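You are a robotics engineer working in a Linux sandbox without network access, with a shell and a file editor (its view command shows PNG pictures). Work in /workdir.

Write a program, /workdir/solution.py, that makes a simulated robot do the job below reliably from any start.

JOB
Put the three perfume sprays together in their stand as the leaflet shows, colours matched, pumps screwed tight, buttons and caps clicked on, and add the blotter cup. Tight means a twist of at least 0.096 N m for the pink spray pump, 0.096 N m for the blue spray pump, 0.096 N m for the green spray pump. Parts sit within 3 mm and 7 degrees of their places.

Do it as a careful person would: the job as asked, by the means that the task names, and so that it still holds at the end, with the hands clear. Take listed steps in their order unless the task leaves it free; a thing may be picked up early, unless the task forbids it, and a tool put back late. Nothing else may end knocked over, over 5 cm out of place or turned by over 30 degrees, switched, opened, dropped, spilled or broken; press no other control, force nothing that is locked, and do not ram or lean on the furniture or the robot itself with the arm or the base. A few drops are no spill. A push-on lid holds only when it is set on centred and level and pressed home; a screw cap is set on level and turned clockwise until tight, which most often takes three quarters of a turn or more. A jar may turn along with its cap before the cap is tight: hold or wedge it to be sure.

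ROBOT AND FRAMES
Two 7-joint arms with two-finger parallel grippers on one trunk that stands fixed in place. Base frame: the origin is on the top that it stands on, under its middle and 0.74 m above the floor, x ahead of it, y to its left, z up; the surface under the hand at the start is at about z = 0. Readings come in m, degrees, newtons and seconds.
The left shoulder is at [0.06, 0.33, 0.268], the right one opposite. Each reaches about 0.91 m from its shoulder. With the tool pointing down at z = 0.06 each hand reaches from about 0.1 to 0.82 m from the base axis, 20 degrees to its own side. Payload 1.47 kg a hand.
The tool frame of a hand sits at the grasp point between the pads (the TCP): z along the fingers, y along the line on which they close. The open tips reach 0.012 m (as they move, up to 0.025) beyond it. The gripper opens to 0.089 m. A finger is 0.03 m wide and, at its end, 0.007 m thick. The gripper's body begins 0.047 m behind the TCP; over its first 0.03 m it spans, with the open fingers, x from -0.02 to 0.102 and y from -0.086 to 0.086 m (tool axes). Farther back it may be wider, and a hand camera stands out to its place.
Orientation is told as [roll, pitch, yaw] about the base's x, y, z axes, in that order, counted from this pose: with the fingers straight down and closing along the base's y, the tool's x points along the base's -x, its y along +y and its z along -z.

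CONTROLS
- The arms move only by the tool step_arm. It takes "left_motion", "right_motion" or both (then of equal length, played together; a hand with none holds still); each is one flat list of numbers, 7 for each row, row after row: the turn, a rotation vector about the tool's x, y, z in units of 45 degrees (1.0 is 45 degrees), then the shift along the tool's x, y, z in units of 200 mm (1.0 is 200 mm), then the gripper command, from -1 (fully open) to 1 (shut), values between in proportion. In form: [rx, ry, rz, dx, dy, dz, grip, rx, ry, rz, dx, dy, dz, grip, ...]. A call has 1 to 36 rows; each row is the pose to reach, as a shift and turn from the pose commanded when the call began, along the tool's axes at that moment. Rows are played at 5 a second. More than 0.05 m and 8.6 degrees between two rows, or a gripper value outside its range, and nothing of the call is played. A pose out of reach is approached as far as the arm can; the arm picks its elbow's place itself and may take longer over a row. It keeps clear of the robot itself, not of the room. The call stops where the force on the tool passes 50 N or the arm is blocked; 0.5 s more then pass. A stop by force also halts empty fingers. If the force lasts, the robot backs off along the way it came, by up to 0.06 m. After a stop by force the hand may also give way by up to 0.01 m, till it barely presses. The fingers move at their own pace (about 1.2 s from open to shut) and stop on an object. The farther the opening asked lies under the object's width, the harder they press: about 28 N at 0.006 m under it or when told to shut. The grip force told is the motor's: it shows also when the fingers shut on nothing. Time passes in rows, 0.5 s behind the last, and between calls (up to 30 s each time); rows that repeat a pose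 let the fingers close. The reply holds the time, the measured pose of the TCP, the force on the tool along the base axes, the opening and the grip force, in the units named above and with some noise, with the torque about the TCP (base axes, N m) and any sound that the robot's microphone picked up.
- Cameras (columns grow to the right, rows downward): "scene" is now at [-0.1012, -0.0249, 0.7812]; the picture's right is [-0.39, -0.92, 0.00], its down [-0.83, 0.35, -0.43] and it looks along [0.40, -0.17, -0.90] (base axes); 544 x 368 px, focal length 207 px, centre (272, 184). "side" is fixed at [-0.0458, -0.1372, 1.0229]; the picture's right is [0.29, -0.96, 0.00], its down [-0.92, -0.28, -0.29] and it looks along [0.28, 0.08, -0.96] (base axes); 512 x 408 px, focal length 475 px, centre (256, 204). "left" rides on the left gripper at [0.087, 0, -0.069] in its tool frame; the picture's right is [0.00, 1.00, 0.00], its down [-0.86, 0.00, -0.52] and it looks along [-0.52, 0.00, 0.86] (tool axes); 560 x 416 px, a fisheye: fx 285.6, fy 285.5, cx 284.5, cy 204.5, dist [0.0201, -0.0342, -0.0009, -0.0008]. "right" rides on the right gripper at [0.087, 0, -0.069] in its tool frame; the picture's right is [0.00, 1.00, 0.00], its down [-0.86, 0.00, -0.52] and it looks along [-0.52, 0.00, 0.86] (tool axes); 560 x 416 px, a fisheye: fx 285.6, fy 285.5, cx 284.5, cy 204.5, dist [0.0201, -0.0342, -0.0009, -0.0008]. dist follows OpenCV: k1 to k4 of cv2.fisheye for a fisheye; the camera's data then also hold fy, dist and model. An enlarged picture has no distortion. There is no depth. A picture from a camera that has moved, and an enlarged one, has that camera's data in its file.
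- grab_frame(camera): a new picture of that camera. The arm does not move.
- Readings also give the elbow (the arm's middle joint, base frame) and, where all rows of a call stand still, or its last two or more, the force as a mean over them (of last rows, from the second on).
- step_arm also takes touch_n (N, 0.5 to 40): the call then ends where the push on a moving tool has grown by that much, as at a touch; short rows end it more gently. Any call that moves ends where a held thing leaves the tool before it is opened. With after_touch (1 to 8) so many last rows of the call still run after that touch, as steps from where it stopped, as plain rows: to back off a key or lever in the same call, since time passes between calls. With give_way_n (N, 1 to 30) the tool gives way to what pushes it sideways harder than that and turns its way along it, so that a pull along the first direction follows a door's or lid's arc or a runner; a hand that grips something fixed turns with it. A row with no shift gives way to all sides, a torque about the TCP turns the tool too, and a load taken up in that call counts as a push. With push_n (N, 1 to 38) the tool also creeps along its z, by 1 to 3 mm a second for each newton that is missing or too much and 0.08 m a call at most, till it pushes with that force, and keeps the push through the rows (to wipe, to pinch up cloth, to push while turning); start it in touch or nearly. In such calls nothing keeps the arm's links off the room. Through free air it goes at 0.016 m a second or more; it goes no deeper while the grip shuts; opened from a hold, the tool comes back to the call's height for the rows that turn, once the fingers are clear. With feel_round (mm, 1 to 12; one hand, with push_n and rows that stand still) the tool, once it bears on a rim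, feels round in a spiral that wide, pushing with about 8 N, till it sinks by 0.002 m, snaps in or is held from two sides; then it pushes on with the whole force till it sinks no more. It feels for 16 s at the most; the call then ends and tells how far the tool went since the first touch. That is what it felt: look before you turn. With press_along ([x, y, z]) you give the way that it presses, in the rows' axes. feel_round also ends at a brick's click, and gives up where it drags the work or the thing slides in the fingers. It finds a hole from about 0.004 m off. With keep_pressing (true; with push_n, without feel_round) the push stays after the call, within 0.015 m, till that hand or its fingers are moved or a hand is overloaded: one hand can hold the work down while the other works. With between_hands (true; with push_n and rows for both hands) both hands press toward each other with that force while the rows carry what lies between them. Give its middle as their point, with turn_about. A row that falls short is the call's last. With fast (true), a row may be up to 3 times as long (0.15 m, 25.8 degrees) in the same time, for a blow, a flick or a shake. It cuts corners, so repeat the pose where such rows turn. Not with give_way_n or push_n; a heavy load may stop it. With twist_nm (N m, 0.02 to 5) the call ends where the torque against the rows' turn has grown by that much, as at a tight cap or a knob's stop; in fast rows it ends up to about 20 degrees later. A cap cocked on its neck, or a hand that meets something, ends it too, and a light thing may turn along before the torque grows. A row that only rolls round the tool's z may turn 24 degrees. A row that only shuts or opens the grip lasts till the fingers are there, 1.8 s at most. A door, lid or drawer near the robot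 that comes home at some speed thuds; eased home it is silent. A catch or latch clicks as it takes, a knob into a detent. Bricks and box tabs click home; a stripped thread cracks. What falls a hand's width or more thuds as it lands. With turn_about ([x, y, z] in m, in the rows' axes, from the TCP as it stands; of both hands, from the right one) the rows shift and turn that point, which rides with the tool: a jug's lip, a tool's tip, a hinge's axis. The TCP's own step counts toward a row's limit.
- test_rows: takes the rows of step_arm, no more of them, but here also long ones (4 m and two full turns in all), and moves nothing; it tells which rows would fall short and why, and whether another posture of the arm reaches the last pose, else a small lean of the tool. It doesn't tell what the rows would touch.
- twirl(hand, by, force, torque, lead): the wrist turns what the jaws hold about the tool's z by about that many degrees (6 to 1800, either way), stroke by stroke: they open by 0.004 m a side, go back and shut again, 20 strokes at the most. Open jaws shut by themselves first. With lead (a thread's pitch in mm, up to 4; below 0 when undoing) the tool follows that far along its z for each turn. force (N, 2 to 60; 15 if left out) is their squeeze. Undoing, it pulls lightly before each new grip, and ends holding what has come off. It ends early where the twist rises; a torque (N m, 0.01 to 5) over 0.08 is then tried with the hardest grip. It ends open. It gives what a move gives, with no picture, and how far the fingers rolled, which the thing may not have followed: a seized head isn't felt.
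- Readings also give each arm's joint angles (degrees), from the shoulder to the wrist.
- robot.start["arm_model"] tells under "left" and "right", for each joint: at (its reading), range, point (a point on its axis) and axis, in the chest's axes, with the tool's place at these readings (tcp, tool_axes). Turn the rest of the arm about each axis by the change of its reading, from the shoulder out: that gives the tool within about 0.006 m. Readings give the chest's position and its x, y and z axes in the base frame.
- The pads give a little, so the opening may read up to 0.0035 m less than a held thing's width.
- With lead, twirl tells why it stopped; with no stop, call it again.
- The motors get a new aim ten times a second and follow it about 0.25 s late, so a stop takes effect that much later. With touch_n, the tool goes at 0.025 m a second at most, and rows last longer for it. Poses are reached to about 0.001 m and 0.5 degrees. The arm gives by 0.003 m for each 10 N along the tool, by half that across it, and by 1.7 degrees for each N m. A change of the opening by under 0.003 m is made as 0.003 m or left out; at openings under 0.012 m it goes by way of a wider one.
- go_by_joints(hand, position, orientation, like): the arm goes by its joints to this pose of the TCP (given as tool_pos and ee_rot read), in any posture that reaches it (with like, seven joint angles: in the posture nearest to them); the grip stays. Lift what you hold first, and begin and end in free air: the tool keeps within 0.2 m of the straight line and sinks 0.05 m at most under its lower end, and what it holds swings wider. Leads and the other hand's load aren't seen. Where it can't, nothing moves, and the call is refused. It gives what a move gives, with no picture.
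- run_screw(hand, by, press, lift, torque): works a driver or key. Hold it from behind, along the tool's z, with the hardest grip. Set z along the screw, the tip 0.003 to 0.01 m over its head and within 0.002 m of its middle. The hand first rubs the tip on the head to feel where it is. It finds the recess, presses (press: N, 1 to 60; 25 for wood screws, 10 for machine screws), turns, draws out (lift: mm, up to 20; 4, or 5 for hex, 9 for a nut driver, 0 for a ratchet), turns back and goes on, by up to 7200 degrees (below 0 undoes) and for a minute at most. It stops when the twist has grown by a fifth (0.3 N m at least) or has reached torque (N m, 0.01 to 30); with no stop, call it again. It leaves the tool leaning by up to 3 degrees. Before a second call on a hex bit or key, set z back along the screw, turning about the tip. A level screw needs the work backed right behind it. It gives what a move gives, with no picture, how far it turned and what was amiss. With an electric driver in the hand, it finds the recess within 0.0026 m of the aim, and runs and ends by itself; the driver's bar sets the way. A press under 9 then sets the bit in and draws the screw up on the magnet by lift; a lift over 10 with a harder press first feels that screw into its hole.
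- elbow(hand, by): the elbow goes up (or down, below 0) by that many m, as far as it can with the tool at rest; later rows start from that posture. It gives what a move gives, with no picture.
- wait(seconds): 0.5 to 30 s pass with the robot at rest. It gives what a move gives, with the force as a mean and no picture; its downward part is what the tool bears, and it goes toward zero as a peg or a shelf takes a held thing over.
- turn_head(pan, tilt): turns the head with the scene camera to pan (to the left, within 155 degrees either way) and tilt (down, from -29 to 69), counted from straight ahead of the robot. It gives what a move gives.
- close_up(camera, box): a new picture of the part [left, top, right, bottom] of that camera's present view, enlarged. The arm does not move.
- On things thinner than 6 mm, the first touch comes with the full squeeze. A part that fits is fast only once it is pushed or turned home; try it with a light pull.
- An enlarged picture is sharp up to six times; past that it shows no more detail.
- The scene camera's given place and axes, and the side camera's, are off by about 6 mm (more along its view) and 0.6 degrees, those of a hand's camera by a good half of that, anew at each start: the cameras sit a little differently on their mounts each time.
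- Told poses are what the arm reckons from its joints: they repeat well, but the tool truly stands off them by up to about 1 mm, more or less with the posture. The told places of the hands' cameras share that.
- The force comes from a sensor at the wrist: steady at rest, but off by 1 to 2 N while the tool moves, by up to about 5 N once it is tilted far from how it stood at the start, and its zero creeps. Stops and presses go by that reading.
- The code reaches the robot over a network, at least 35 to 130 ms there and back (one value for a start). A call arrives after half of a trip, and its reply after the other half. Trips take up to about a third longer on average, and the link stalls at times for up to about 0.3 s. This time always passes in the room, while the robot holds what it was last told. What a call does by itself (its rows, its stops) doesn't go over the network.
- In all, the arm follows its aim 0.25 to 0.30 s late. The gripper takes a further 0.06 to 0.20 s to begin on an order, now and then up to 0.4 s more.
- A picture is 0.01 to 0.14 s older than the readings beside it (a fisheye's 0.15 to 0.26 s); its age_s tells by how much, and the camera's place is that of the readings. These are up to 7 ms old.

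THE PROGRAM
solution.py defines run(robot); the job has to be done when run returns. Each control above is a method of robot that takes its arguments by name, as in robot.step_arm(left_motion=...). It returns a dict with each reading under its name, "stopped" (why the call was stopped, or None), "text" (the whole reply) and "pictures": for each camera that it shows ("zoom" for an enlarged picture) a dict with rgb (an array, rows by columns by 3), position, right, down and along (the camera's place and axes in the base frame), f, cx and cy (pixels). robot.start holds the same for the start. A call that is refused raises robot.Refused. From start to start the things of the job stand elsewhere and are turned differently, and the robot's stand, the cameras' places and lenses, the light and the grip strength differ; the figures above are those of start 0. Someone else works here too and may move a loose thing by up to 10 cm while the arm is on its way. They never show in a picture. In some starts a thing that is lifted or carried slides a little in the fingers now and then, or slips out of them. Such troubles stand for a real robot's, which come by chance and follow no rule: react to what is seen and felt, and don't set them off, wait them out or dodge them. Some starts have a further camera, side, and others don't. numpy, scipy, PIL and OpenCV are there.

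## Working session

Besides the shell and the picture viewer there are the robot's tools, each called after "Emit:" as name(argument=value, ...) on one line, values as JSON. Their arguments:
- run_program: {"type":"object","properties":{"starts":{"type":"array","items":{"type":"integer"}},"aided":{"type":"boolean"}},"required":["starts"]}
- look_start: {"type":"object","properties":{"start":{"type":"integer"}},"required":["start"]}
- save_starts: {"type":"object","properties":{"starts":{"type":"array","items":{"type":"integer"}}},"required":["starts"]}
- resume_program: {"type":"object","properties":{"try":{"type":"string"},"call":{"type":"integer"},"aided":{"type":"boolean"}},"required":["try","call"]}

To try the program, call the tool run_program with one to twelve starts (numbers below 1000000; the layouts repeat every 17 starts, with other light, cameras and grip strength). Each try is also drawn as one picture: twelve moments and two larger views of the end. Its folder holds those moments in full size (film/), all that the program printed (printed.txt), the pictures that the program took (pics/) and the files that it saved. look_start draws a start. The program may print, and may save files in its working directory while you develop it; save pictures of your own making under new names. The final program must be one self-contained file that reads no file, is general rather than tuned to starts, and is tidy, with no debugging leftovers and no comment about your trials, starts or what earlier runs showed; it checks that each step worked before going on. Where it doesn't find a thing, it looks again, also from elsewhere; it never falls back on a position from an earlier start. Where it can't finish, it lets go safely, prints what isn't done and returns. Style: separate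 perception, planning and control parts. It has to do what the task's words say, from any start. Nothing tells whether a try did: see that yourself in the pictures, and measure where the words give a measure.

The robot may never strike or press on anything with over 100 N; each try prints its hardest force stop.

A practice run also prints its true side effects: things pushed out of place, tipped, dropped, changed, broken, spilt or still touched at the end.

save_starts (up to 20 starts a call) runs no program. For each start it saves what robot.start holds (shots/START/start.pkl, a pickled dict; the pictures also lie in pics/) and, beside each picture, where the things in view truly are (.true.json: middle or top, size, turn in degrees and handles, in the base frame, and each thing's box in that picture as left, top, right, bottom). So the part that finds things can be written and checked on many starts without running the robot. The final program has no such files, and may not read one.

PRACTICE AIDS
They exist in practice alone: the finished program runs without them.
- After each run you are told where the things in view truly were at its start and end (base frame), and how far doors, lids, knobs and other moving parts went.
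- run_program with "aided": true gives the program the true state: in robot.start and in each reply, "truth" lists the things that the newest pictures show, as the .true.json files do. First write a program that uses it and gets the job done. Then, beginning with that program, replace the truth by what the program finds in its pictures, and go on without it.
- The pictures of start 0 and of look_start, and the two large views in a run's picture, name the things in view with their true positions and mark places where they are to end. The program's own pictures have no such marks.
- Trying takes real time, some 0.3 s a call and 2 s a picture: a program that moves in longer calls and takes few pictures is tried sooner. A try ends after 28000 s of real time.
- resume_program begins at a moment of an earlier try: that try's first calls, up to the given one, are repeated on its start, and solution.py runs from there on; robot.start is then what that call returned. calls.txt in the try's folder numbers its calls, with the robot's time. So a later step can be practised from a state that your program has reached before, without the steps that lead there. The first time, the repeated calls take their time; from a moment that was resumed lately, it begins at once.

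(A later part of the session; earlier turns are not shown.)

```bash
cd /workdir && cat src/80_skills.py src/90_job.py
```

```text
# ----------------------------------------------------------------------------
# Control: picking, placing and fastening
# ----------------------------------------------------------------------------

class Mislaid(Trouble):
    """A thing is not where it was thought to be."""

    def __init__(self, thing, message):
        super().__init__(message)
        self.thing = thing


class Missing(Trouble):
    """A thing was not found, wherever the cameras looked."""


class Stuck(Trouble):
    """No way to go on was found."""


class Handler:
    TOUCH = 4.0          # newtons at which a careful move ends
    ARM_ERROR = 0.0045   # how far off its known place an arm may find a thing that has not moved
    HARDEST_PRESS = 42.0
    TIGHT = 0.18         # newton metres, with a margin over what is asked
    # Where to try next when a part meets the rim of its seat: (toward the camera, across), in millimetres.
    NUDGES = ((0, 0), (0.8, 0), (-0.8, 0), (0, 0.7), (0, -0.7), (1.5, 0), (-1.5, 0),
              (0.8, 0.7), (-0.8, -0.7), (0.8, -0.7), (-0.8, 0.7))

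    def __init__(self, crew):
        self.crew, self.world = crew, crew.world
        self.trail = []          # poses by which the hand can get out of where it is, the last one first
        self.heading_for = None  # the hold that the hand is on its way to
        self.grip_width = 0.0    # what the fingers shut to on the part that they hold

    def watch(self, arm, point, radius):
        view = arm.look(point, radius)
        if arm.hand in self.crew.held:
            held = self.crew.held[arm.hand]
            view.blockers.append(held.at(view.tool @ held.pose))
        return view

    def measure(self, arm, thing, views, least=0.4):
        """Add a view of the thing to the views. Returns the thing as they all show it, if that is near its known place."""
        others, known = self.world.others(thing.name), self.world[thing.name]
        view = self.watch(arm, thing.centre, thing.radius + 0.015)
        # The stand's search is kept short, lest it take the foot of a brightly lit side for the top's edge.
        fit, reach = (fit_slab, 0.002) if thing.kind == "stand" else (functools.partial(fit_part, spin=6), 0.005)
        latest = fit(thing, [view], others, reach)
        if latest.samples > (60 if thing.kind == "stand" else 15) and latest.agreement < least:
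            raise Mislaid(thing, f"the {thing.name} is not seen where it was")
        views.append(view)
        seen = thing.at(fit(thing.at(latest.pose), views, others, 0.002).pose)
        distance, angle = gap_between(seen.pose, known.pose)
        if distance < self.ARM_ERROR and angle < 8:
            return seen
        message = f"the {thing.name} is {distance * 1000:.0f} mm and {angle:.0f} degrees off where it was"
        if thing.kind == "stand" or is_on_seat(self.world, known):
            raise Mislaid(thing, message)
        self.world.put(seen)
        raise Trouble(message)

    def creep(self, arm, pose):
        """Go on into a tight place, where nothing should be touched."""
        self.trail.append(arm.aim)
        if arm.feel(pose, self.TOUCH):
            raise Blocked(f"the {arm.hand} hand touched something on its way in")
        if gap_between(arm.pose, pose)[0] > 0.003:
            raise Blocked(f"the {arm.hand} arm fell short of a pose")

    def back_out(self, arm, way):
        start = arm.aim
        self.trail = [shifted(start, way[-1])]
        arm.move(*[shifted(start, offset) for offset in way], stride=0.012, slack=0.02)
        self.trail = []

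    def retreat(self, arm):
        """After trouble: back the way the hand came, and a little higher."""
        trail, self.trail = self.trail[::-1] or [arm.aim], []
        arm.move(*trail, shifted(trail[-1], np.clip(CRUISE - trail[-1][2, 3], 0, 0.04) * Z), stride=0.012, slack=0.08)

    def approach(self, arm, landmark, hold, short_by=0.0):
        """Bring the fingers to the hold, following the landmark as it is seen on the way.

        Returns the landmark as last seen, and the views of it.
        """
        self.crew.make_way_for(arm)
        self.heading_for, arm.asked_opening = hold, hold.opening
        self.crew.travel(arm, shifted(hold.tool, hold.empty[-1]))
        seen, views, outward = landmark, [], unit(hold.empty[0])
        for offset in [*hold.empty[-2::-1], 0.02 * outward, short_by * outward]:
            seen = self.measure(arm, seen, views)
            self.creep(arm, shifted(seen.pose @ inverse(landmark.pose) @ hold.tool, offset))
        return self.measure(arm, seen, views, least=0.2), views

    def pick(self, arm, part, transfer):
        hold, width = transfer.pick, transfer.grip.width
        seen, views = self.approach(arm, part, hold)
        turned = true_attitude(seen, views, self.world.others(part.name))
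        if angle_between(turned.axis, seen.axis) > 20:
            self.world.put(turned)
            raise Trouble(f"the {part.name} lies another way round than it seemed to")
        found = arm.grip(0.0)
        if not width - 0.004 < found < width + 0.002:
            arm.grip(hold.opening)
            raise Mislaid(part, f"the fingers shut to {found * 1000:.1f} mm on the {part.name}")
        seen = seen.at(fit_part(seen, views, self.world.others(), 0.002, 6, rise=0.0002).pose)
        self.crew.held[arm.hand] = clamped(seen, arm.pose, inverse(hold.tool) @ part.pose)
        self.grip_width = found
        self.world.forget(part.name)
        self.check_hold(arm, np.cross(arm.pose[:3, 1], Z))
        self.back_out(arm, hold.loaded)
        self.check_hold(arm)

    def check_hold(self, arm, way=-Z, knocked=False):
        """See that the part is still in the fingers, and how it lies there now. It is likeliest to slide that way."""
        held = self.crew.held[arm.hand]
        if arm.opening < 0.001:
            raise Dropped(f"the {held.name} is no longer between the fingers")
        regripped = self.regripped(arm)
        view = arm.look(transform(arm.pose, held.centre), held.radius + 0.015)
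        pose = fit_in_hand(held.at(view.tool @ held.pose), view, self.world.others(), way, knocked or regripped)
        self.crew.held[arm.hand] = held.at(inverse(view.tool) @ pose)
        if regripped:
            self.grip_width = arm.opening
            raise Trouble(f"the fingers have lost their grip on the {held.name} and caught it elsewhere")

    def regripped(self, arm):
        return arm.opening < 0.001 or abs(arm.opening - self.grip_width) > 0.002

    def locate(self, arm, support, hover):
        """Look at the support while going down to hover. Returns the small move by which this arm finds it off."""
        views = []
        seen = self.measure(arm, support.as_seated(), views)
        arm.move(hover)
        return self.measure(arm, seen, views).pose @ inverse(support.pose)

    def spun_to_suit(self, arm, goal, hold):
        """The goal's pose, spun about its axis as the hold has it."""
        spins = SPINS[::12] if goal.kind == "bottle" else SPINS
        return min(goal.pose @ spins, key=lambda pose: gap_between(pose, hold.tool @ self.crew.held[arm.hand].pose)[1])

    def descend(self, arm, goal, hold, nudge=(0, 0)):
        """Take the held part down to the goal, or till it touches. Returns the tool's pose for the goal."""
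        self.check_hold(arm, knocked=any(nudge))
        tool = self.spun_to_suit(arm, goal, hold) @ inverse(self.crew.held[arm.hand].pose)
        tool = shifted(tool, (nudge[0] * unit(np.cross(tool[:3, 1], -Z)) + nudge[1] * tool[:3, 1]) / 1000)
        self.trail = [shifted(tool, hold.loaded[-1] + 0.015 * Z)]
        arm.settle(shifted(tool, hold.loaded[-1] - 0.005 * Z))
        arm.feel(shifted(tool, -0.001 * Z), 3.0, 0.003)
        if self.regripped(arm):
            self.check_hold(arm)
        return tool

    def let_go(self, arm, goal, hold):
        arm.grip(hold.opening)
        del self.crew.held[arm.hand]
        self.world.put(goal)
        self.back_out(arm, hold.empty)

    def set_down(self, arm, goal, hold):
        """Put the held part on the table."""
        self.heading_for = hold
        self.crew.travel(arm, shifted(hold.tool, hold.loaded[-1] + 0.02 * Z))
        tool = self.descend(arm, goal, hold)
        if arm.pose[2, 3] > tool[2, 3] + 0.02:
            raise Blocked(f"the {goal.name} meets something above the table")
        self.let_go(arm, goal, hold)
        if goal.kind == "button":
            self.world.forget(goal.name)

    def insert(self, arm, goal, hold):
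        """Put the held part on its seat, and press it on if it is a button or cap. Returns whether it clicked."""
        self.heading_for, link = hold, self.crew.link
        hover = shifted(hold.tool, hold.loaded[-1])
        self.crew.travel(arm, shifted(hover, 0.04 * Z))
        stroke = SEATS[goal.kind].loose - seat_offset(self.world, goal)[2] if goal.kind in PUSH_ON else 0.0
        goal = goal.at(self.locate(arm, self.world[support_of(goal)], hover) @ goal.pose)
        link.sounds.clear()
        tool = self.find_seat(arm, goal, hold, stroke)
        if goal.kind in PUSH_ON and not link.clicked():
            arm.push(self.HARDEST_PRESS, tool[2, 3], link.clicked)
        self.let_go(arm, goal, hold)
        return goal.kind in PUSH_ON and link.clicked()

    def find_seat(self, arm, goal, hold, stroke):
        """Lower the part till it bears on its seat, stroke over the goal. Where it meets a rim, try close by."""
        leeway = SEATS[goal.kind].leeway
        for nudge in self.NUDGES:
            tool = self.descend(arm, goal, hold, nudge)
            met, bearing = arm.pose[2, 3], tool[2, 3] + stroke
            if met > bearing + min(leeway, 0.003):
                arm.push(10.0, bearing)
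            yielded = met - arm.pose[2, 3] > 0.0008
            if arm.pose[2, 3] < bearing + leeway + 0.003 * yielded or self.crew.link.clicked():
                return tool
            arm.move(shifted(arm.aim, (tool[2, 3] + hold.loaded[-1][2] - 0.005 - arm.aim[2, 3]) * Z), stride=0.006)
        raise Blocked(f"the {goal.name} does not go down into its place")

    def inspect(self, arm, part):
        """Look whether the part sits on its seat, and how high. Returns it as seen."""
        seen = sight_on_seat(self.world, part, self.watch(arm, part.centre, part.radius + 0.02))
        if not seen:
            raise Mislaid(part, f"the {part.name} is not seen on its seat")
        return self.world.put(seen)

    def hover_over(self, arm, part, hold):
        """Inspect the part from the start of the way in. Returns it as seen, and the hold that suits its height."""
        self.heading_for, arm.asked_opening = hold, hold.opening
        self.crew.travel(arm, shifted(hold.tool, hold.empty[-1]))
        seen = self.inspect(arm, part)
        return seen, hold._replace(tool=shifted(hold.tool, seen.pose[:3, 3] - part.pose[:3, 3]))

    def screw(self, arm, part, hold):
        """Screw the pump on. Returns whether the twist rose to tight."""
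        self.approach(arm, self.world["stand"], hold)
        tight = any(arm.twirl(1500, self.TIGHT) for _ in range(3))
        arm.grip(hold.opening)
        self.back_out(arm, hold.empty)
        return tight

    def press(self, arm, part, hold):
        """Press the part on with shut fingertips. Returns whether it clicked, or bore the full force when home."""
        home = hold.tool[2, 3] + SEATS[part.kind].home - seat_offset(self.world, part)[2]
        self.approach(arm, self.world["stand"], hold, 0.005)
        self.crew.link.sounds.clear()
        arm.feel(shifted(arm.aim, (home - 0.002 - arm.aim[2, 3]) * Z), self.TOUCH, 0.002)
        force = arm.push(self.HARDEST_PRESS, home - 0.003, self.crew.link.clicked)
        fast = (self.crew.link.clicked() or force >= self.HARDEST_PRESS) and arm.pose[2, 3] < home + 0.003
        self.back_out(arm, hold.empty)
        return fast


# ----------------------------------------------------------------------------
# The job
# ----------------------------------------------------------------------------

class Job:
    TRIES = 16     # steps with one part before it is given up
    PLANS = 30     # plans for one step that the robot may turn down

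    def __init__(self, robot):
        self.crew = Crew(robot)
        self.world = self.crew.world
        self.planner = Planner(self.world, {hand: arm.chain for hand, arm in self.crew.arms.items()})
        self.handler = Handler(self.crew)
        self.grip = None         # on the part that was picked last
        self.done = set()

    @property
    def arm(self):
        return self.crew.arms[self.planner.busy_hand]

    def missing(self):
        return [part for part in kit_parts() if part.name not in self.world]

    def take_stock(self):
        self.crew.prepare()
        views = []
        for turned in (0, -12, 12):
            if self.missing() or not self.world.pockets:
                with contextlib.suppress(Blocked):
                    views += self.crew.survey(self.missing(), self.crew.stations(turned), WORK_AREA)
        if not self.world.pockets:
            raise Missing("the stand with its coloured strips is nowhere to be seen")
        self.crew.map_table(views)

    def vetted(self, make_plan, holds_of):
        """The best plan that the robot says it can follow."""
        for _ in range(self.PLANS):
            plan = make_plan()
            if not plan:
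                break
            self.planner.busy_hand = plan.hand
            self.crew.make_way_for(self.arm)
            doubtful = self.crew.first_out_of_reach(self.arm, holds_of(plan))
            if doubtful and self.crew.unwind(self.arm):
                self.arm.grip(0.0)
                doubtful = self.crew.first_out_of_reach(self.arm, holds_of(plan))
            if not doubtful:
                return plan
            self.planner.vetoes[plan.hand].append(doubtful.tool)
        raise Stuck("no safe way to do the next step was found")

    def hover_over(self, part):
        """Go to a part that should sit on its seat. Returns it as seen, and the hold for working on it."""
        hold = self.vetted(lambda: self.planner.visit(part), lambda visit: [visit.hold]).hold
        return self.handler.hover_over(self.arm, part, hold)

    def carry(self, part):
        """Take the part to its seat, or make a move toward that. Returns whether it clicked on."""
        transfer = self.vetted(lambda: self.planner.transfer(part), lambda plan: [plan.pick, plan.place])
        part, self.grip = self.world[transfer.goal.name], transfer.grip
        self.handler.pick(self.arm, part, transfer)
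        if not is_on_seat(self.world, transfer.goal):
            self.planner.set_downs[part.name] += 1
            self.handler.set_down(self.arm, transfer.goal, transfer.place)
            return False
        clicked = self.handler.insert(self.arm, transfer.goal, transfer.place)
        self.handler.inspect(self.arm, self.world[part.name])
        return clicked

    def fasten(self, part):
        """Screw or press on a part that sits on its seat."""
        part, hold = self.hover_over(part)
        felt = (self.handler.screw if part.kind == "pump" else self.handler.press)(self.arm, part, hold)
        self.handler.inspect(self.arm, part)
        if not felt:
            raise Trouble(f"the {part.name} was not felt to go home")

    def look_on_seat(self, model):
        """Look for a part on its seat, from two sides if need be."""
        for _ in range(2):
            with contextlib.suppress(Mislaid):
                return self.hover_over(model.at(seat_pose(self.world, model, SEATS[model.kind].loose)))
            self.planner.vetoes[self.arm.hand].append(self.handler.heading_for.tool)

    def look_on_table(self, model, stops, area):
        views = self.crew.survey(self.missing(), stops, area, propped=True)
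        if model.name in self.world:
            self.world.clutter = self.world.clutter.cleared_round(self.world[model.name], views, self.world.others())

    def find_again(self, model):
        """Look for a part round where it was last, then everywhere. Its seat comes first if it was last above that."""
        last = self.world.last_seen.get(model.name)
        areas = [(self.crew.stations(near=last.centre), (last.centre - 0.2, last.centre + 0.2))] if last else []
        areas += [(self.crew.stations(turned), WORK_AREA) for turned in (12, -12, 0)]
        searches = [functools.partial(self.look_on_table, model, *area) for area in areas]
        above_seat = last and np.hypot(*seat_offset(self.world, last)[:2]) < 0.03
        searches.insert(0 if above_seat else 2, functools.partial(self.look_on_seat, model))
        for search in searches:
            search()
            if model.name in self.world:
                return self.world[model.name]
        raise Missing(f"the {model.name} is nowhere to be seen")

    def find_stand_again(self):
        """Measure the stand afresh, and move along what sits in it."""
        world = self.world
        old, pockets = world["stand"], world.pockets
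        seated = [thing for thing in world.others() if thing.kind in SEATS and is_on_seat(world, thing)]
        for thing in seated + [old]:
            world.forget(thing.name)
        world.pockets = {}
        for stops in (self.crew.stations(near=old.centre), self.crew.stations(12)):
            if not world.pockets:
                self.crew.survey([], stops, WORK_AREA)
        if not world.pockets:
            world.pockets = pockets
            world.put(old)
        for part in seated:
            world.put(part.at(world["stand"].pose @ inverse(old.pose) @ part.pose))

    def put_down(self):
        """Set what the hand holds down in an open place."""
        arm = self.arm
        held = self.crew.held[arm.hand]
        plan = self.planner.put_down(arm.hand, held.at(arm.pose @ held.pose), self.grip)
        if not plan:
            raise Trouble(f"no place to set the {held.name} down was found")
        self.handler.set_down(arm, *plan)

    def start_afresh(self, model):
        """Forget what the arms could not reach and where the part and its neighbours were, and straighten the arm."""
        self.planner.forgive()
        for part in [model] + (loose_near(self.world, self.world[model.name], 0.08) if model.name in self.world else []):
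            self.world.forget(part.name)
        self.crew.unwind(self.arm)

    def recover(self, trouble, model):
        print(f"Trouble: {trouble}.")
        if isinstance(trouble, (Blocked, Mislaid)) and self.handler.heading_for:
            self.planner.vetoes[self.arm.hand].append(self.handler.heading_for.tool)
        self.handler.heading_for = None
        if isinstance(trouble, Dropped) and self.crew.held:
            lost = self.crew.held.pop(self.arm.hand)
            self.world.last_seen[lost.name] = lost.at(self.arm.pose @ lost.pose)
        self.handler.retreat(self.arm)
        if self.crew.held:
            self.put_down()
        if isinstance(trouble, Mislaid):
            if trouble.thing.kind == "stand" or trouble.thing.name in self.done:
                self.find_stand_again()
            else:
                self.world.forget(trouble.thing.name)
        if isinstance(trouble, Stuck):
            self.start_afresh(model)

    def advance(self, model):
        """Take the next step with one part. Returns whether the part is fitted."""
        part = self.world[model.name] if model.name in self.world else self.find_again(model)
        if not is_on_seat(self.world, part):
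            if not self.carry(part):
                return False
        elif SEATS[part.kind].loose:
            self.fasten(part)
        if seat_offset(self.world, self.world[part.name])[2] > SEATS[part.kind].home + 0.0032:
            raise Mislaid(self.world["stand"], f"the {part.name} is seen to stand too high")
        self.world.put(part.at(seat_pose(self.world, part, SEATS[part.kind].home)))
        return True

    def fit(self, model):
        """Take step after step with one part, and set right what goes wrong."""
        trouble, dead_ends = None, 0
        for _ in range(self.TRIES):
            try:
                if trouble:
                    self.recover(trouble, model)
                trouble = None
                if self.advance(model):
                    self.done.add(model.name)
                    return
            except Trouble as latest:
                trouble, dead_ends = latest, dead_ends + isinstance(latest, Stuck)
                if isinstance(trouble, Missing) or dead_ends > 2:
                    raise
        raise Stuck(f"the {model.name} could not be fitted in {self.TRIES} steps")

    def do(self):
        self.take_stock()
        for model in kit_parts():
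            if model.name not in self.done:
                self.planner.forgive()
                self.fit(model)

    def leave(self):
        """Set down what is still held, and take both hands clear."""
        with contextlib.suppress(Trouble):
            self.handler.retreat(self.arm)
        with contextlib.suppress(Trouble):
            if self.crew.held:
                self.put_down()
        for arm in self.crew.arms.values():
            with contextlib.suppress(Trouble):
                self.crew.park(arm)


def run(robot):
    job = Job(robot)
    try:
        job.do()
    except Trouble as trouble:
        print(f"Stopped: {trouble}.")
    finally:
        job.leave()
        undone = [part.name for part in kit_parts() if part.name not in job.done]
        print("Not done: " + ", ".join(undone) if undone else "All parts are fitted.")
```

```bash
cd /workdir && cat src/25_models.py src/30_view.py src/45_world.py
```

```text
# ----------------------------------------------------------------------------
# Models of the kit and of the robot (metres)
# ----------------------------------------------------------------------------

COLOURS = ("pink", "blue", "green")
HANDS = ("left", "right")

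WORK_AREA = ((-0.08, -0.75), (0.72, 0.85))
TALLEST = 0.29

STAND_TOP = 0.028
POCKET_FLOOR = 0.012
POCKETS = (-0.093, -0.031, 0.031)
CUP_POCKET = 0.093
BOTTLE_SHOULDER, BOTTLE_TOP = 0.052, 0.061
COLLAR_TOP, CROWN_TOP, STEM_TOP, TUBE_END = 0.0124, 0.0206, 0.0286, -0.0343
COLLAR_HOME = 0.0523
THREAD_PITCH = 0.002
BORES = {"button": 0.0021, "cap": 0.009}
FULL_OPENING = 0.089


def both_ways(half):
    return -half, half


def solids_of(kind, colour=None, seated=False):
    """A thing's solids, its main one first, with z up as it is assembled. seated: as it looks in the stand."""
    sunk = (STAND_TOP - POCKET_FLOOR) * seated
    if kind == "bottle":
        return [Box(both_ways(0.0179), both_ways(0.0119), (sunk, BOTTLE_SHOULDER), colour, 0.0015),
                Cylinder(0.0069, (BOTTLE_SHOULDER, BOTTLE_TOP), colour, 0.0005)]
    if kind == "pump":
        return [Cylinder(0.0121, (0, COLLAR_TOP), colour, 0.0006),
                Cylinder(0.0084, (COLLAR_TOP, CROWN_TOP), f"gold on {colour}" if seated else "gold", 0.0012),
                Cylinder(0.0019, (CROWN_TOP, STEM_TOP), "white", 0.0008),
                Cylinder(0.0015, (TUBE_END, 0.002), "white", 0.0007)]
    if kind == "button":
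        return [Cylinder(0.0065, (0, 0.013), colour, 0.0007)]
    if kind == "cap":
        return [Cylinder(0.012, (0, 0.027), colour, 0.0007)]
    if kind == "cup":
        return [Cylinder(0.0168, (sunk, 0.052), "gold", 0.0005), Cylinder(0.0135, (0.052, 0.083))]
    if kind == "stand":
        x, y = both_ways(0.125), both_ways(0.036)
        return [Box(x, y, (STAND_TOP - 1e-5, STAND_TOP), "white"), Box(x, y, (0, STAND_TOP - 0.002))]
    x, top = both_ways(0.085), both_ways(0.022)
    return [Box(x, top, (0.042, 0.05), "walnut"), Box(x, both_ways(0.03), (0, 0.008), "walnut"),
            Box((0.075, 0.085), top, (0.008, 0.042), "walnut"),
            Box((-0.085, -0.075), top, (0.008, 0.042), "walnut")]


class Thing:
    def __init__(self, kind, colour=None, pose=None, solids=None):
        self.kind, self.colour = kind, colour
        self.name = f"{colour} {kind}" if colour else kind
        self.solids = solids or solids_of(kind, colour)
        self.pose = pose
        self.vertices = np.vstack([solid.vertices for solid in self.solids])
        self.middle = (self.vertices.min(axis=0) + self.vertices.max(axis=0)) / 2
        self.radius = np.linalg.norm(self.vertices - self.middle, axis=1).max()

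    def at(self, pose):
        twin = copy.copy(self)
        twin.pose = pose
        return twin

    def as_seated(self):
        return Thing(self.kind, self.colour, self.pose, solids_of(self.kind, self.colour, seated=True))

    @property
    def centre(self):
        return transform(self.pose, self.middle)

    @property
    def axis(self):
        return self.pose[:3, 2]

    @property
    def bottom(self):
        return transform(self.pose, self.vertices)[:, 2].min()

    def distance(self, points):
        local = transform(inverse(self.pose), points)
        return np.min([solid.distance(local) for solid in self.solids], axis=0)


def kit_parts():
    """The loose parts, in the leaflet's order."""
    return [Thing(kind, colour) for kind in ("bottle", "pump", "button", "cap") for colour in COLOURS] + [Thing("cup")]


def fingertip(opening):
    """How far the fingers reach past the TCP: they ride on a swinging link."""
    return np.sqrt(0.055 ** 2 - (opening / 2 - 0.009) ** 2) - 0.03004


def finger_solids(opening):
    """Per side: plate with pad, rib, and the links behind them, in the tool frame."""
    face, tip = opening / 2, fingertip(opening)
    pieces = [(0.0155, 0.0, 0.007, 0.040, 0.0005), (0.008, 0.007, 0.014, 0.040, 0.0115),
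              (0.016, 0.002, 0.020, 0.060, 0.038), (0.010, 0.015, 0.034, 0.075, 0.047),
              (0.010, 0.015, 0.044, 0.105, 0.062)]
    return [Box(both_ways(x), sorted((side * (face + inner), side * (face + outer))), (tip - back, tip - front))
            for x, inner, outer, back, front in pieces for side in (-1, 1)]


GRIPPER_BODY = [
    Box(both_ways(0.024), both_ways(0.053), (-0.085, -0.047)),
    Box(both_ways(0.033), both_ways(0.052), (-0.120, -0.085)),
    Box(both_ways(0.038), both_ways(0.047), (-0.155, -0.120)),
    Box(both_ways(0.038), (-0.055, 0.038), (-0.190, -0.155)),
    Box((-0.057, -0.030), both_ways(0.019), (-0.127, -0.080)),
    Box((0.073, 0.111), both_ways(0.016), (-0.104, -0.064)),
    Box((0.035, 0.085), both_ways(0.008), (-0.130, -0.088)),
]


def robot_fixtures(shoulders):
    """The camera mast, and each arm's base with the shoulder as it stands while the arm is parked."""
    mast = [Cylinder(0.05, (0, 0.045)), Box((-0.09, 0.066), both_ways(0.028), (0.045, 0.093)),
            Box((-0.09, 0.025), both_ways(0.028), (0.093, 0.5))]
    fixtures = [Thing("mast", pose=frame(), solids=mast)]
    for shoulder in shoulders:
        bulge = Box((-0.08, 0.03), sorted((0, -0.125 * np.sign(shoulder[1]))), (0.2, 0.35))
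        fixtures.append(Thing("base", pose=frame(origin=shoulder * (1, 1, 0)),
                              solids=[Cylinder(0.066, (0, 0.16)), Cylinder(0.08, (0.16, 0.33)), bulge]))
    return fixtures


def gripper_at(tool, opening):
    return Thing("gripper", pose=tool, solids=finger_solids(opening) + GRIPPER_BODY)


# ----------------------------------------------------------------------------
# Perception: pictures, colours and outlines
# ----------------------------------------------------------------------------

def ramp(value, low, high):
    return np.clip((value - low) / (high - low), 0, 1)


def camera_pose(picture):
    return frame(nearest_axes(np.column_stack([picture[key] for key in ("right", "down", "along")])),
                 picture["position"])


def log_tones(rgb):
    """Log red/green, log blue/green and log brightness."""
    red, green, blue = np.moveaxis(np.log(rgb.astype(np.float32) + 4), -1, 0)
    return red - green, blue - green, (red + green + blue) / 3


def table_tone(rgb, usual):
    """The tones of the wooden table in a picture. With the camera's usual ones known, it is told apart more sharply."""
    (red, blue, light), spread = (usual, (0.07, 0.09)) if usual else ((0.25, -0.35, np.log(130)), (0.17, 0.2))
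    tones = log_tones(rgb[::4, ::4])
    wood = (np.abs(tones[0] - red) < spread[0]) & (np.abs(tones[1] - blue) < spread[1]) & (tones[2] > np.log(55))
    return [float(np.median(tone[wood])) for tone in tones] if wood.mean() > 0.03 else [red, blue, light]


class View:
    """An undistorted picture with its camera. Colours are judged against the table's."""

    def __init__(self, picture, hand, tool, mount, opening, usual_tone):
        self.rgb = cv2.GaussianBlur(np.ascontiguousarray(picture["rgb"], np.uint8), (0, 0), 0.7)
        self.f = picture["f"]
        self.middle = np.array([picture["cx"], picture["cy"]]) - 0.5
        self.size = np.array(self.rgb.shape[1::-1])
        self.table = table_tone(self.rgb, usual_tone)
        self.hand, self.tool, self.opening = hand, tool, opening
        self.blockers = [gripper_at(tool, opening)]
        self.set_mount(mount)

    def set_mount(self, mount):
        self.camera = self.tool @ mount
        self.to_camera, self.eye = inverse(self.camera), self.camera[:3, 3]

    def project(self, points):
        local = transform(self.to_camera, points)
        return self.middle + self.f * local[..., :2] / np.maximum(local[..., 2:], 1e-3)

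    def depth(self, points):
        return transform(self.to_camera, points)[..., 2]

    def shows(self, points, border=2):
        pixels = self.project(points)
        return ((pixels > border) & (pixels < self.size - 1 - border)).all(axis=-1)

    def ray(self, pixel):
        return unit(self.camera[:3, :3] @ np.append((np.asarray(pixel) - self.middle) / self.f, 1))

    def plane_map(self, plane):
        """Homography from (x, y, 1) in the given frame to the picture."""
        lens = np.array([[self.f, 0, self.middle[0]], [0, self.f, self.middle[1]], [0, 0, 1]])
        return lens @ (self.to_camera @ plane)[:3, [0, 1, 3]]

    def paint_over(self, image, thing, value, margin):
        """Fill the thing's silhouette, grown by a margin in pixels."""
        for solid in thing.solids:
            points = transform(thing.pose, solid.skin(0.008))
            points = points[self.depth(points) > 0.025]
            if len(points) > 2:
                hull = cv2.convexHull(self.project(points).round().astype(np.int32))
                cv2.fillConvexPoly(image, hull, value)
                cv2.polylines(image, [hull], True, value, 2 * margin + 1)

    def unblocked(self):
        """1 where the picture shows the room, 0 where the gripper is in the way."""
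        mask = np.ones(self.rgb.shape[:2], np.uint8)
        for blocker in self.blockers:
            self.paint_over(mask, blocker, 0, 5)
        return mask

    def colours(self, pixels):
        flat = np.asarray(pixels, np.float32).reshape(-1, pixels.shape[-2], 2)
        colours = cv2.remap(self.rgb, flat, None, cv2.INTER_LINEAR, borderMode=cv2.BORDER_REPLICATE)
        return colours.reshape(*pixels.shape[:-1], 3).astype(np.float32)

    def tones(self, pixels=None):
        """The tones at these pixels, or of the whole picture, less the table's."""
        tones = log_tones(self.rgb if pixels is None else self.colours(pixels))
        return [tone - np.float32(level) for tone, level in zip(tones, self.table)]

    def score(self, paint, pixels=None):
        """How much each pixel looks like this paint: 0 for not at all, 1 for fully."""
        return PAINTS[paint](*self.tones(pixels))

    def find_edges(self, pixels, normals, paint, reach):
        """Where the paint ends along each outward normal: offsets (px) and how clear the edge is."""
        step, side = 0.5, 6
        count = int(np.ceil(reach / step))
        along = np.arange(-count - side, count + side + 1) * step
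        profile = self.score(paint, pixels[:, None] + along[:, None] * normals[:, None])
        total = np.cumsum(profile, axis=1)
        at = np.arange(side, len(along) - side)
        drop = ((total[:, at - 1] - total[:, at - side]) - (total[:, at + side - 1] - total[:, at])) / (side - 1)
        best = np.argmax(drop * np.exp(-0.5 * (along[at] / (1.2 * reach)) ** 2), axis=1)
        clarity = drop[np.arange(len(pixels)), best] * ((best > 0) & (best < len(at) - 1))
        offsets = along[at][best]
        window = np.arange(-side, side + 1) * step
        for _ in range(2):
            colours = self.colours(pixels[:, None] + (offsets[:, None] + window)[..., None] * normals[:, None])
            inner, outer = colours[:, :2].mean(axis=1), colours[:, -2:].mean(axis=1)
            contrast = inner - outer
            share = np.einsum("nkc,nc->nk", colours - outer[:, None], contrast)
            share = np.clip(share / np.maximum((contrast ** 2).sum(axis=1), 1)[:, None], 0, 1)
            offsets = offsets + (share.sum(axis=1) - len(window) / 2) * step
        return offsets, clarity


def whiteness(red, blue):
    return 0.83 * blue - 0.55 * red


PAINTS = {
    "pink": lambda r, b, l: ramp(r + b, 0.25, 0.55) * ramp(r, -0.05, 0.1) * ramp(b - r, 0.62, 0.45)
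    * ramp(b, -0.02, 0.1) * ramp(l, -1.7, -1.3),
    "blue": lambda r, b, l: ramp(r, 0.18, 0.05) * np.maximum(
        ramp(b - r, 0.65, 1.0) * ramp(b, 0.3, 0.5) * ramp(l, -2.2, -1.8),
        0.38 * ramp(b + 0.5 * r - 0.2 * np.clip(l, -0.8, 0.3), 0.24, 0.34) * ramp(l, -1.4, -1.1)),
    "green": lambda r, b, l: ramp(np.minimum(-r - 0.05, -r - b), 0.12, 0.42) * ramp(l, -2.2, -1.8),
    "gold": lambda r, b, l: np.maximum(ramp(-b, 0.22, 0.48), 0.35 * ramp(-b, 0.06, 0.2)) * ramp(r, -0.22, -0.08),
    "white": lambda r, b, l: ramp(whiteness(r, b) + 0.3 * np.clip(l, -0.3, 0.5), 0.05, 0.3)
    * ramp(np.hypot(r + 0.16, b - 0.23), 0.4, 0.25) * ramp(l, -1.0, -0.6),
    "table": lambda r, b, l: ramp(np.hypot(r + 0.45 * b, 0.45 * (b - 0.45 * r) - 0.04 * l), 0.11, 0.06)
    * ramp(l, -0.85, -0.6) * ramp(l, 0.55, 0.4),
    "black": lambda r, b, l: ramp(l, -0.65, -1.15),
    "walnut": lambda r, b, l: ramp(r + 0.45 * b - 0.22 * np.clip(l, -0.5, 0.2), 0.04, 0.12)
    * ramp(r + b, 0.45, 0.3) * ramp(b, -0.5, -0.35) * ramp(r, -0.08, -0.02),
}
# Gold mirrors the colour that it stands on, and glares from above: there, the end of that colour tells more.
PAINTS.update({f"gold on {colour}": lambda *tones, colour=colour: 0.8 * PAINTS["gold"](*tones) + 1 - PAINTS[colour](*tones)
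               for colour in COLOURS})


def silhouette(view, pose, solid):
    """The solid's outline in the picture: its corners in pixels and in the model's frame."""
    pixels = view.project(transform(pose, solid.vertices))
    order = cv2.convexHull(pixels.astype(np.float32), returnPoints=False)[:, 0]
    return pixels[order], solid.vertices[order]


def outline_samples(view, pose, solid, count):
    """Model points spread along the solid's outline, with their outward normals in the picture."""
    pixels, corners = silhouette(view, pose, solid)
    sides = np.roll(pixels, -1, axis=0) - pixels
    lengths = np.linalg.norm(sides, axis=1) + 1e-9
    ends = np.cumsum(lengths)
    count = int(np.clip(ends[-1] / 2.5, 8, count))
    at = (np.arange(count) + 0.5) * ends[-1] / count
    k = np.searchsorted(ends, at)
    share = 1 - (ends[k] - at) / lengths[k]
    points = corners[k] + share[:, None] * (np.roll(corners, -1, axis=0)[k] - corners[k])
    normals = unit(sides[k] @ [[0, -1], [1, 0]])
    normals *= np.sign(((pixels[k] - pixels.mean(axis=0)) * normals).sum(axis=1))[:, None]
    return points, normals


# ----------------------------------------------------------------------------
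# Perception: what is known of the table
# ----------------------------------------------------------------------------

class Clutter:
    """Everything that has no model, as a height map and the distances to it."""

    LEVELS = np.concatenate([np.arange(0, 0.04, 0.004), np.arange(0.04, 0.1, 0.01), np.arange(0.1, 0.45, 0.019)])
    CHART = Chart(*WORK_AREA, 0.003)

    def __init__(self, heights=None):
        self.heights = np.full(self.CHART.size[::-1], TALLEST) if heights is None else heights
        squares = np.full((len(self.LEVELS), *self.heights.shape), np.inf, np.float32)
        for k, z in enumerate(self.LEVELS):
            cells = cv2.distanceTransform((self.heights < max(z, 0.001)).astype(np.uint8), cv2.DIST_L2, cv2.DIST_MASK_PRECISE)
            beside = np.clip((cells - 0.5) * self.CHART.cell, -0.001, 0.2) ** 2
            for level, above in zip(squares[k:], self.LEVELS[k:] - z):
                np.minimum(level, beside + np.float32(above ** 2), out=level)
        self.distances = np.sqrt(squares, out=squares)

    @classmethod
    def carve(cls, views, known):
        """Whatever no view can see the table through, the known things aside, counts as taken."""
        foreign, labels = 255, []
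        for view in views:
            label = np.full(view.rgb.shape[:2], foreign, np.uint8)
            for thing in sorted(known, key=lambda thing: transform(thing.pose, thing.vertices)[:, 2].max()):
                top = transform(thing.pose, thing.vertices)[:, 2].max()
                view.paint_over(label, thing, 2 + int(np.searchsorted(cls.LEVELS, top)),
                                int(1.5 + 0.003 * view.f / np.linalg.norm(view.eye - thing.centre)))
            labels.append(np.where(view.score("table") > 0.5, 1, label) * view.unblocked())
        heights = np.zeros(cls.CHART.size[::-1])
        standing = np.ones(heights.shape, bool)
        for k, z in list(enumerate(cls.LEVELS))[1:]:
            free, taken, covered = counts = np.zeros((3, *heights.shape), np.int16)
            for view, label in zip(views, labels):
                seen = cls.CHART.warp(view, label, z, cv2.INTER_NEAREST)
                counts += [(seen > 0) & (seen <= k + 1), seen == foreign, (seen > 1) & (seen != foreign)]
            if k == 1:
                standing = (taken > 3 * free + 0.3 * covered) | ~counts.any(axis=0)
                standing = ndimage.binary_opening(standing, np.ones((2, 2)))
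            else:
                standing &= taken >= 6 * free
            heights[standing] = min(cls.LEVELS[k + 1], TALLEST)
            if z > TALLEST:
                break
        return cls(ndimage.grey_closing(heights, 3))

    def cleared_round(self, part, views, known):
        """The map, less what newer views show to be free round a part."""
        near = np.linalg.norm((self.CHART.places() - part.centre)[..., :2], axis=-1) < part.radius + 0.04
        return Clutter(np.where(near, np.minimum(self.heights, self.carve(views, known).heights), self.heights))

    def distance(self, points):
        cells = (points[..., :2] - self.CHART.low) / self.CHART.cell
        levels = np.interp(points[..., 2], self.LEVELS, np.arange(len(self.LEVELS)))
        return ndimage.map_coordinates(self.distances, [levels, cells[..., 1], cells[..., 0]], order=1, mode="nearest")


class World:
    def __init__(self, shoulders):
        self.fixtures = robot_fixtures(shoulders)
        self.things, self.last_seen = {}, {}
        self.pockets = {}
        self.clutter = Clutter()
        self.back = WORK_AREA[1][0]      # x of the table's far edge, where the wall rises

    def __getitem__(self, name):
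        return self.things[name]

    def __contains__(self, name):
        return name in self.things

    def put(self, thing):
        self.things[thing.name] = thing
        return thing

    def forget(self, name):
        if name in self.things:
            self.last_seen[name] = self.things.pop(name)

    def others(self, *names):
        return [thing for thing in [*self.things.values(), *self.fixtures] if thing.name not in names]

    def clearance(self, points, ignored=(), reach=0.03):
        """Each point's distance to the nearest obstacle but the table, exact up to the reach."""
        flat = points.reshape(-1, 3)
        distances, things = np.minimum(self.clutter.distance(flat), self.back - flat[:, 0]), self.others(*ignored)
        centres = np.reshape([thing.centre for thing in things], (-1, 3))
        radii = np.array([thing.radius for thing in things]) + reach
        nearby = 2 * centres @ flat.T - np.einsum("ij,ij->i", flat, flat) > ((centres ** 2).sum(axis=1) - radii ** 2)[:, None]
        for thing, near in zip(things, nearby):
            if near.any():
                distances[near] = np.minimum(distances[near], thing.distance(flat[near]))
        return distances.reshape(points.shape[:-1])
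```

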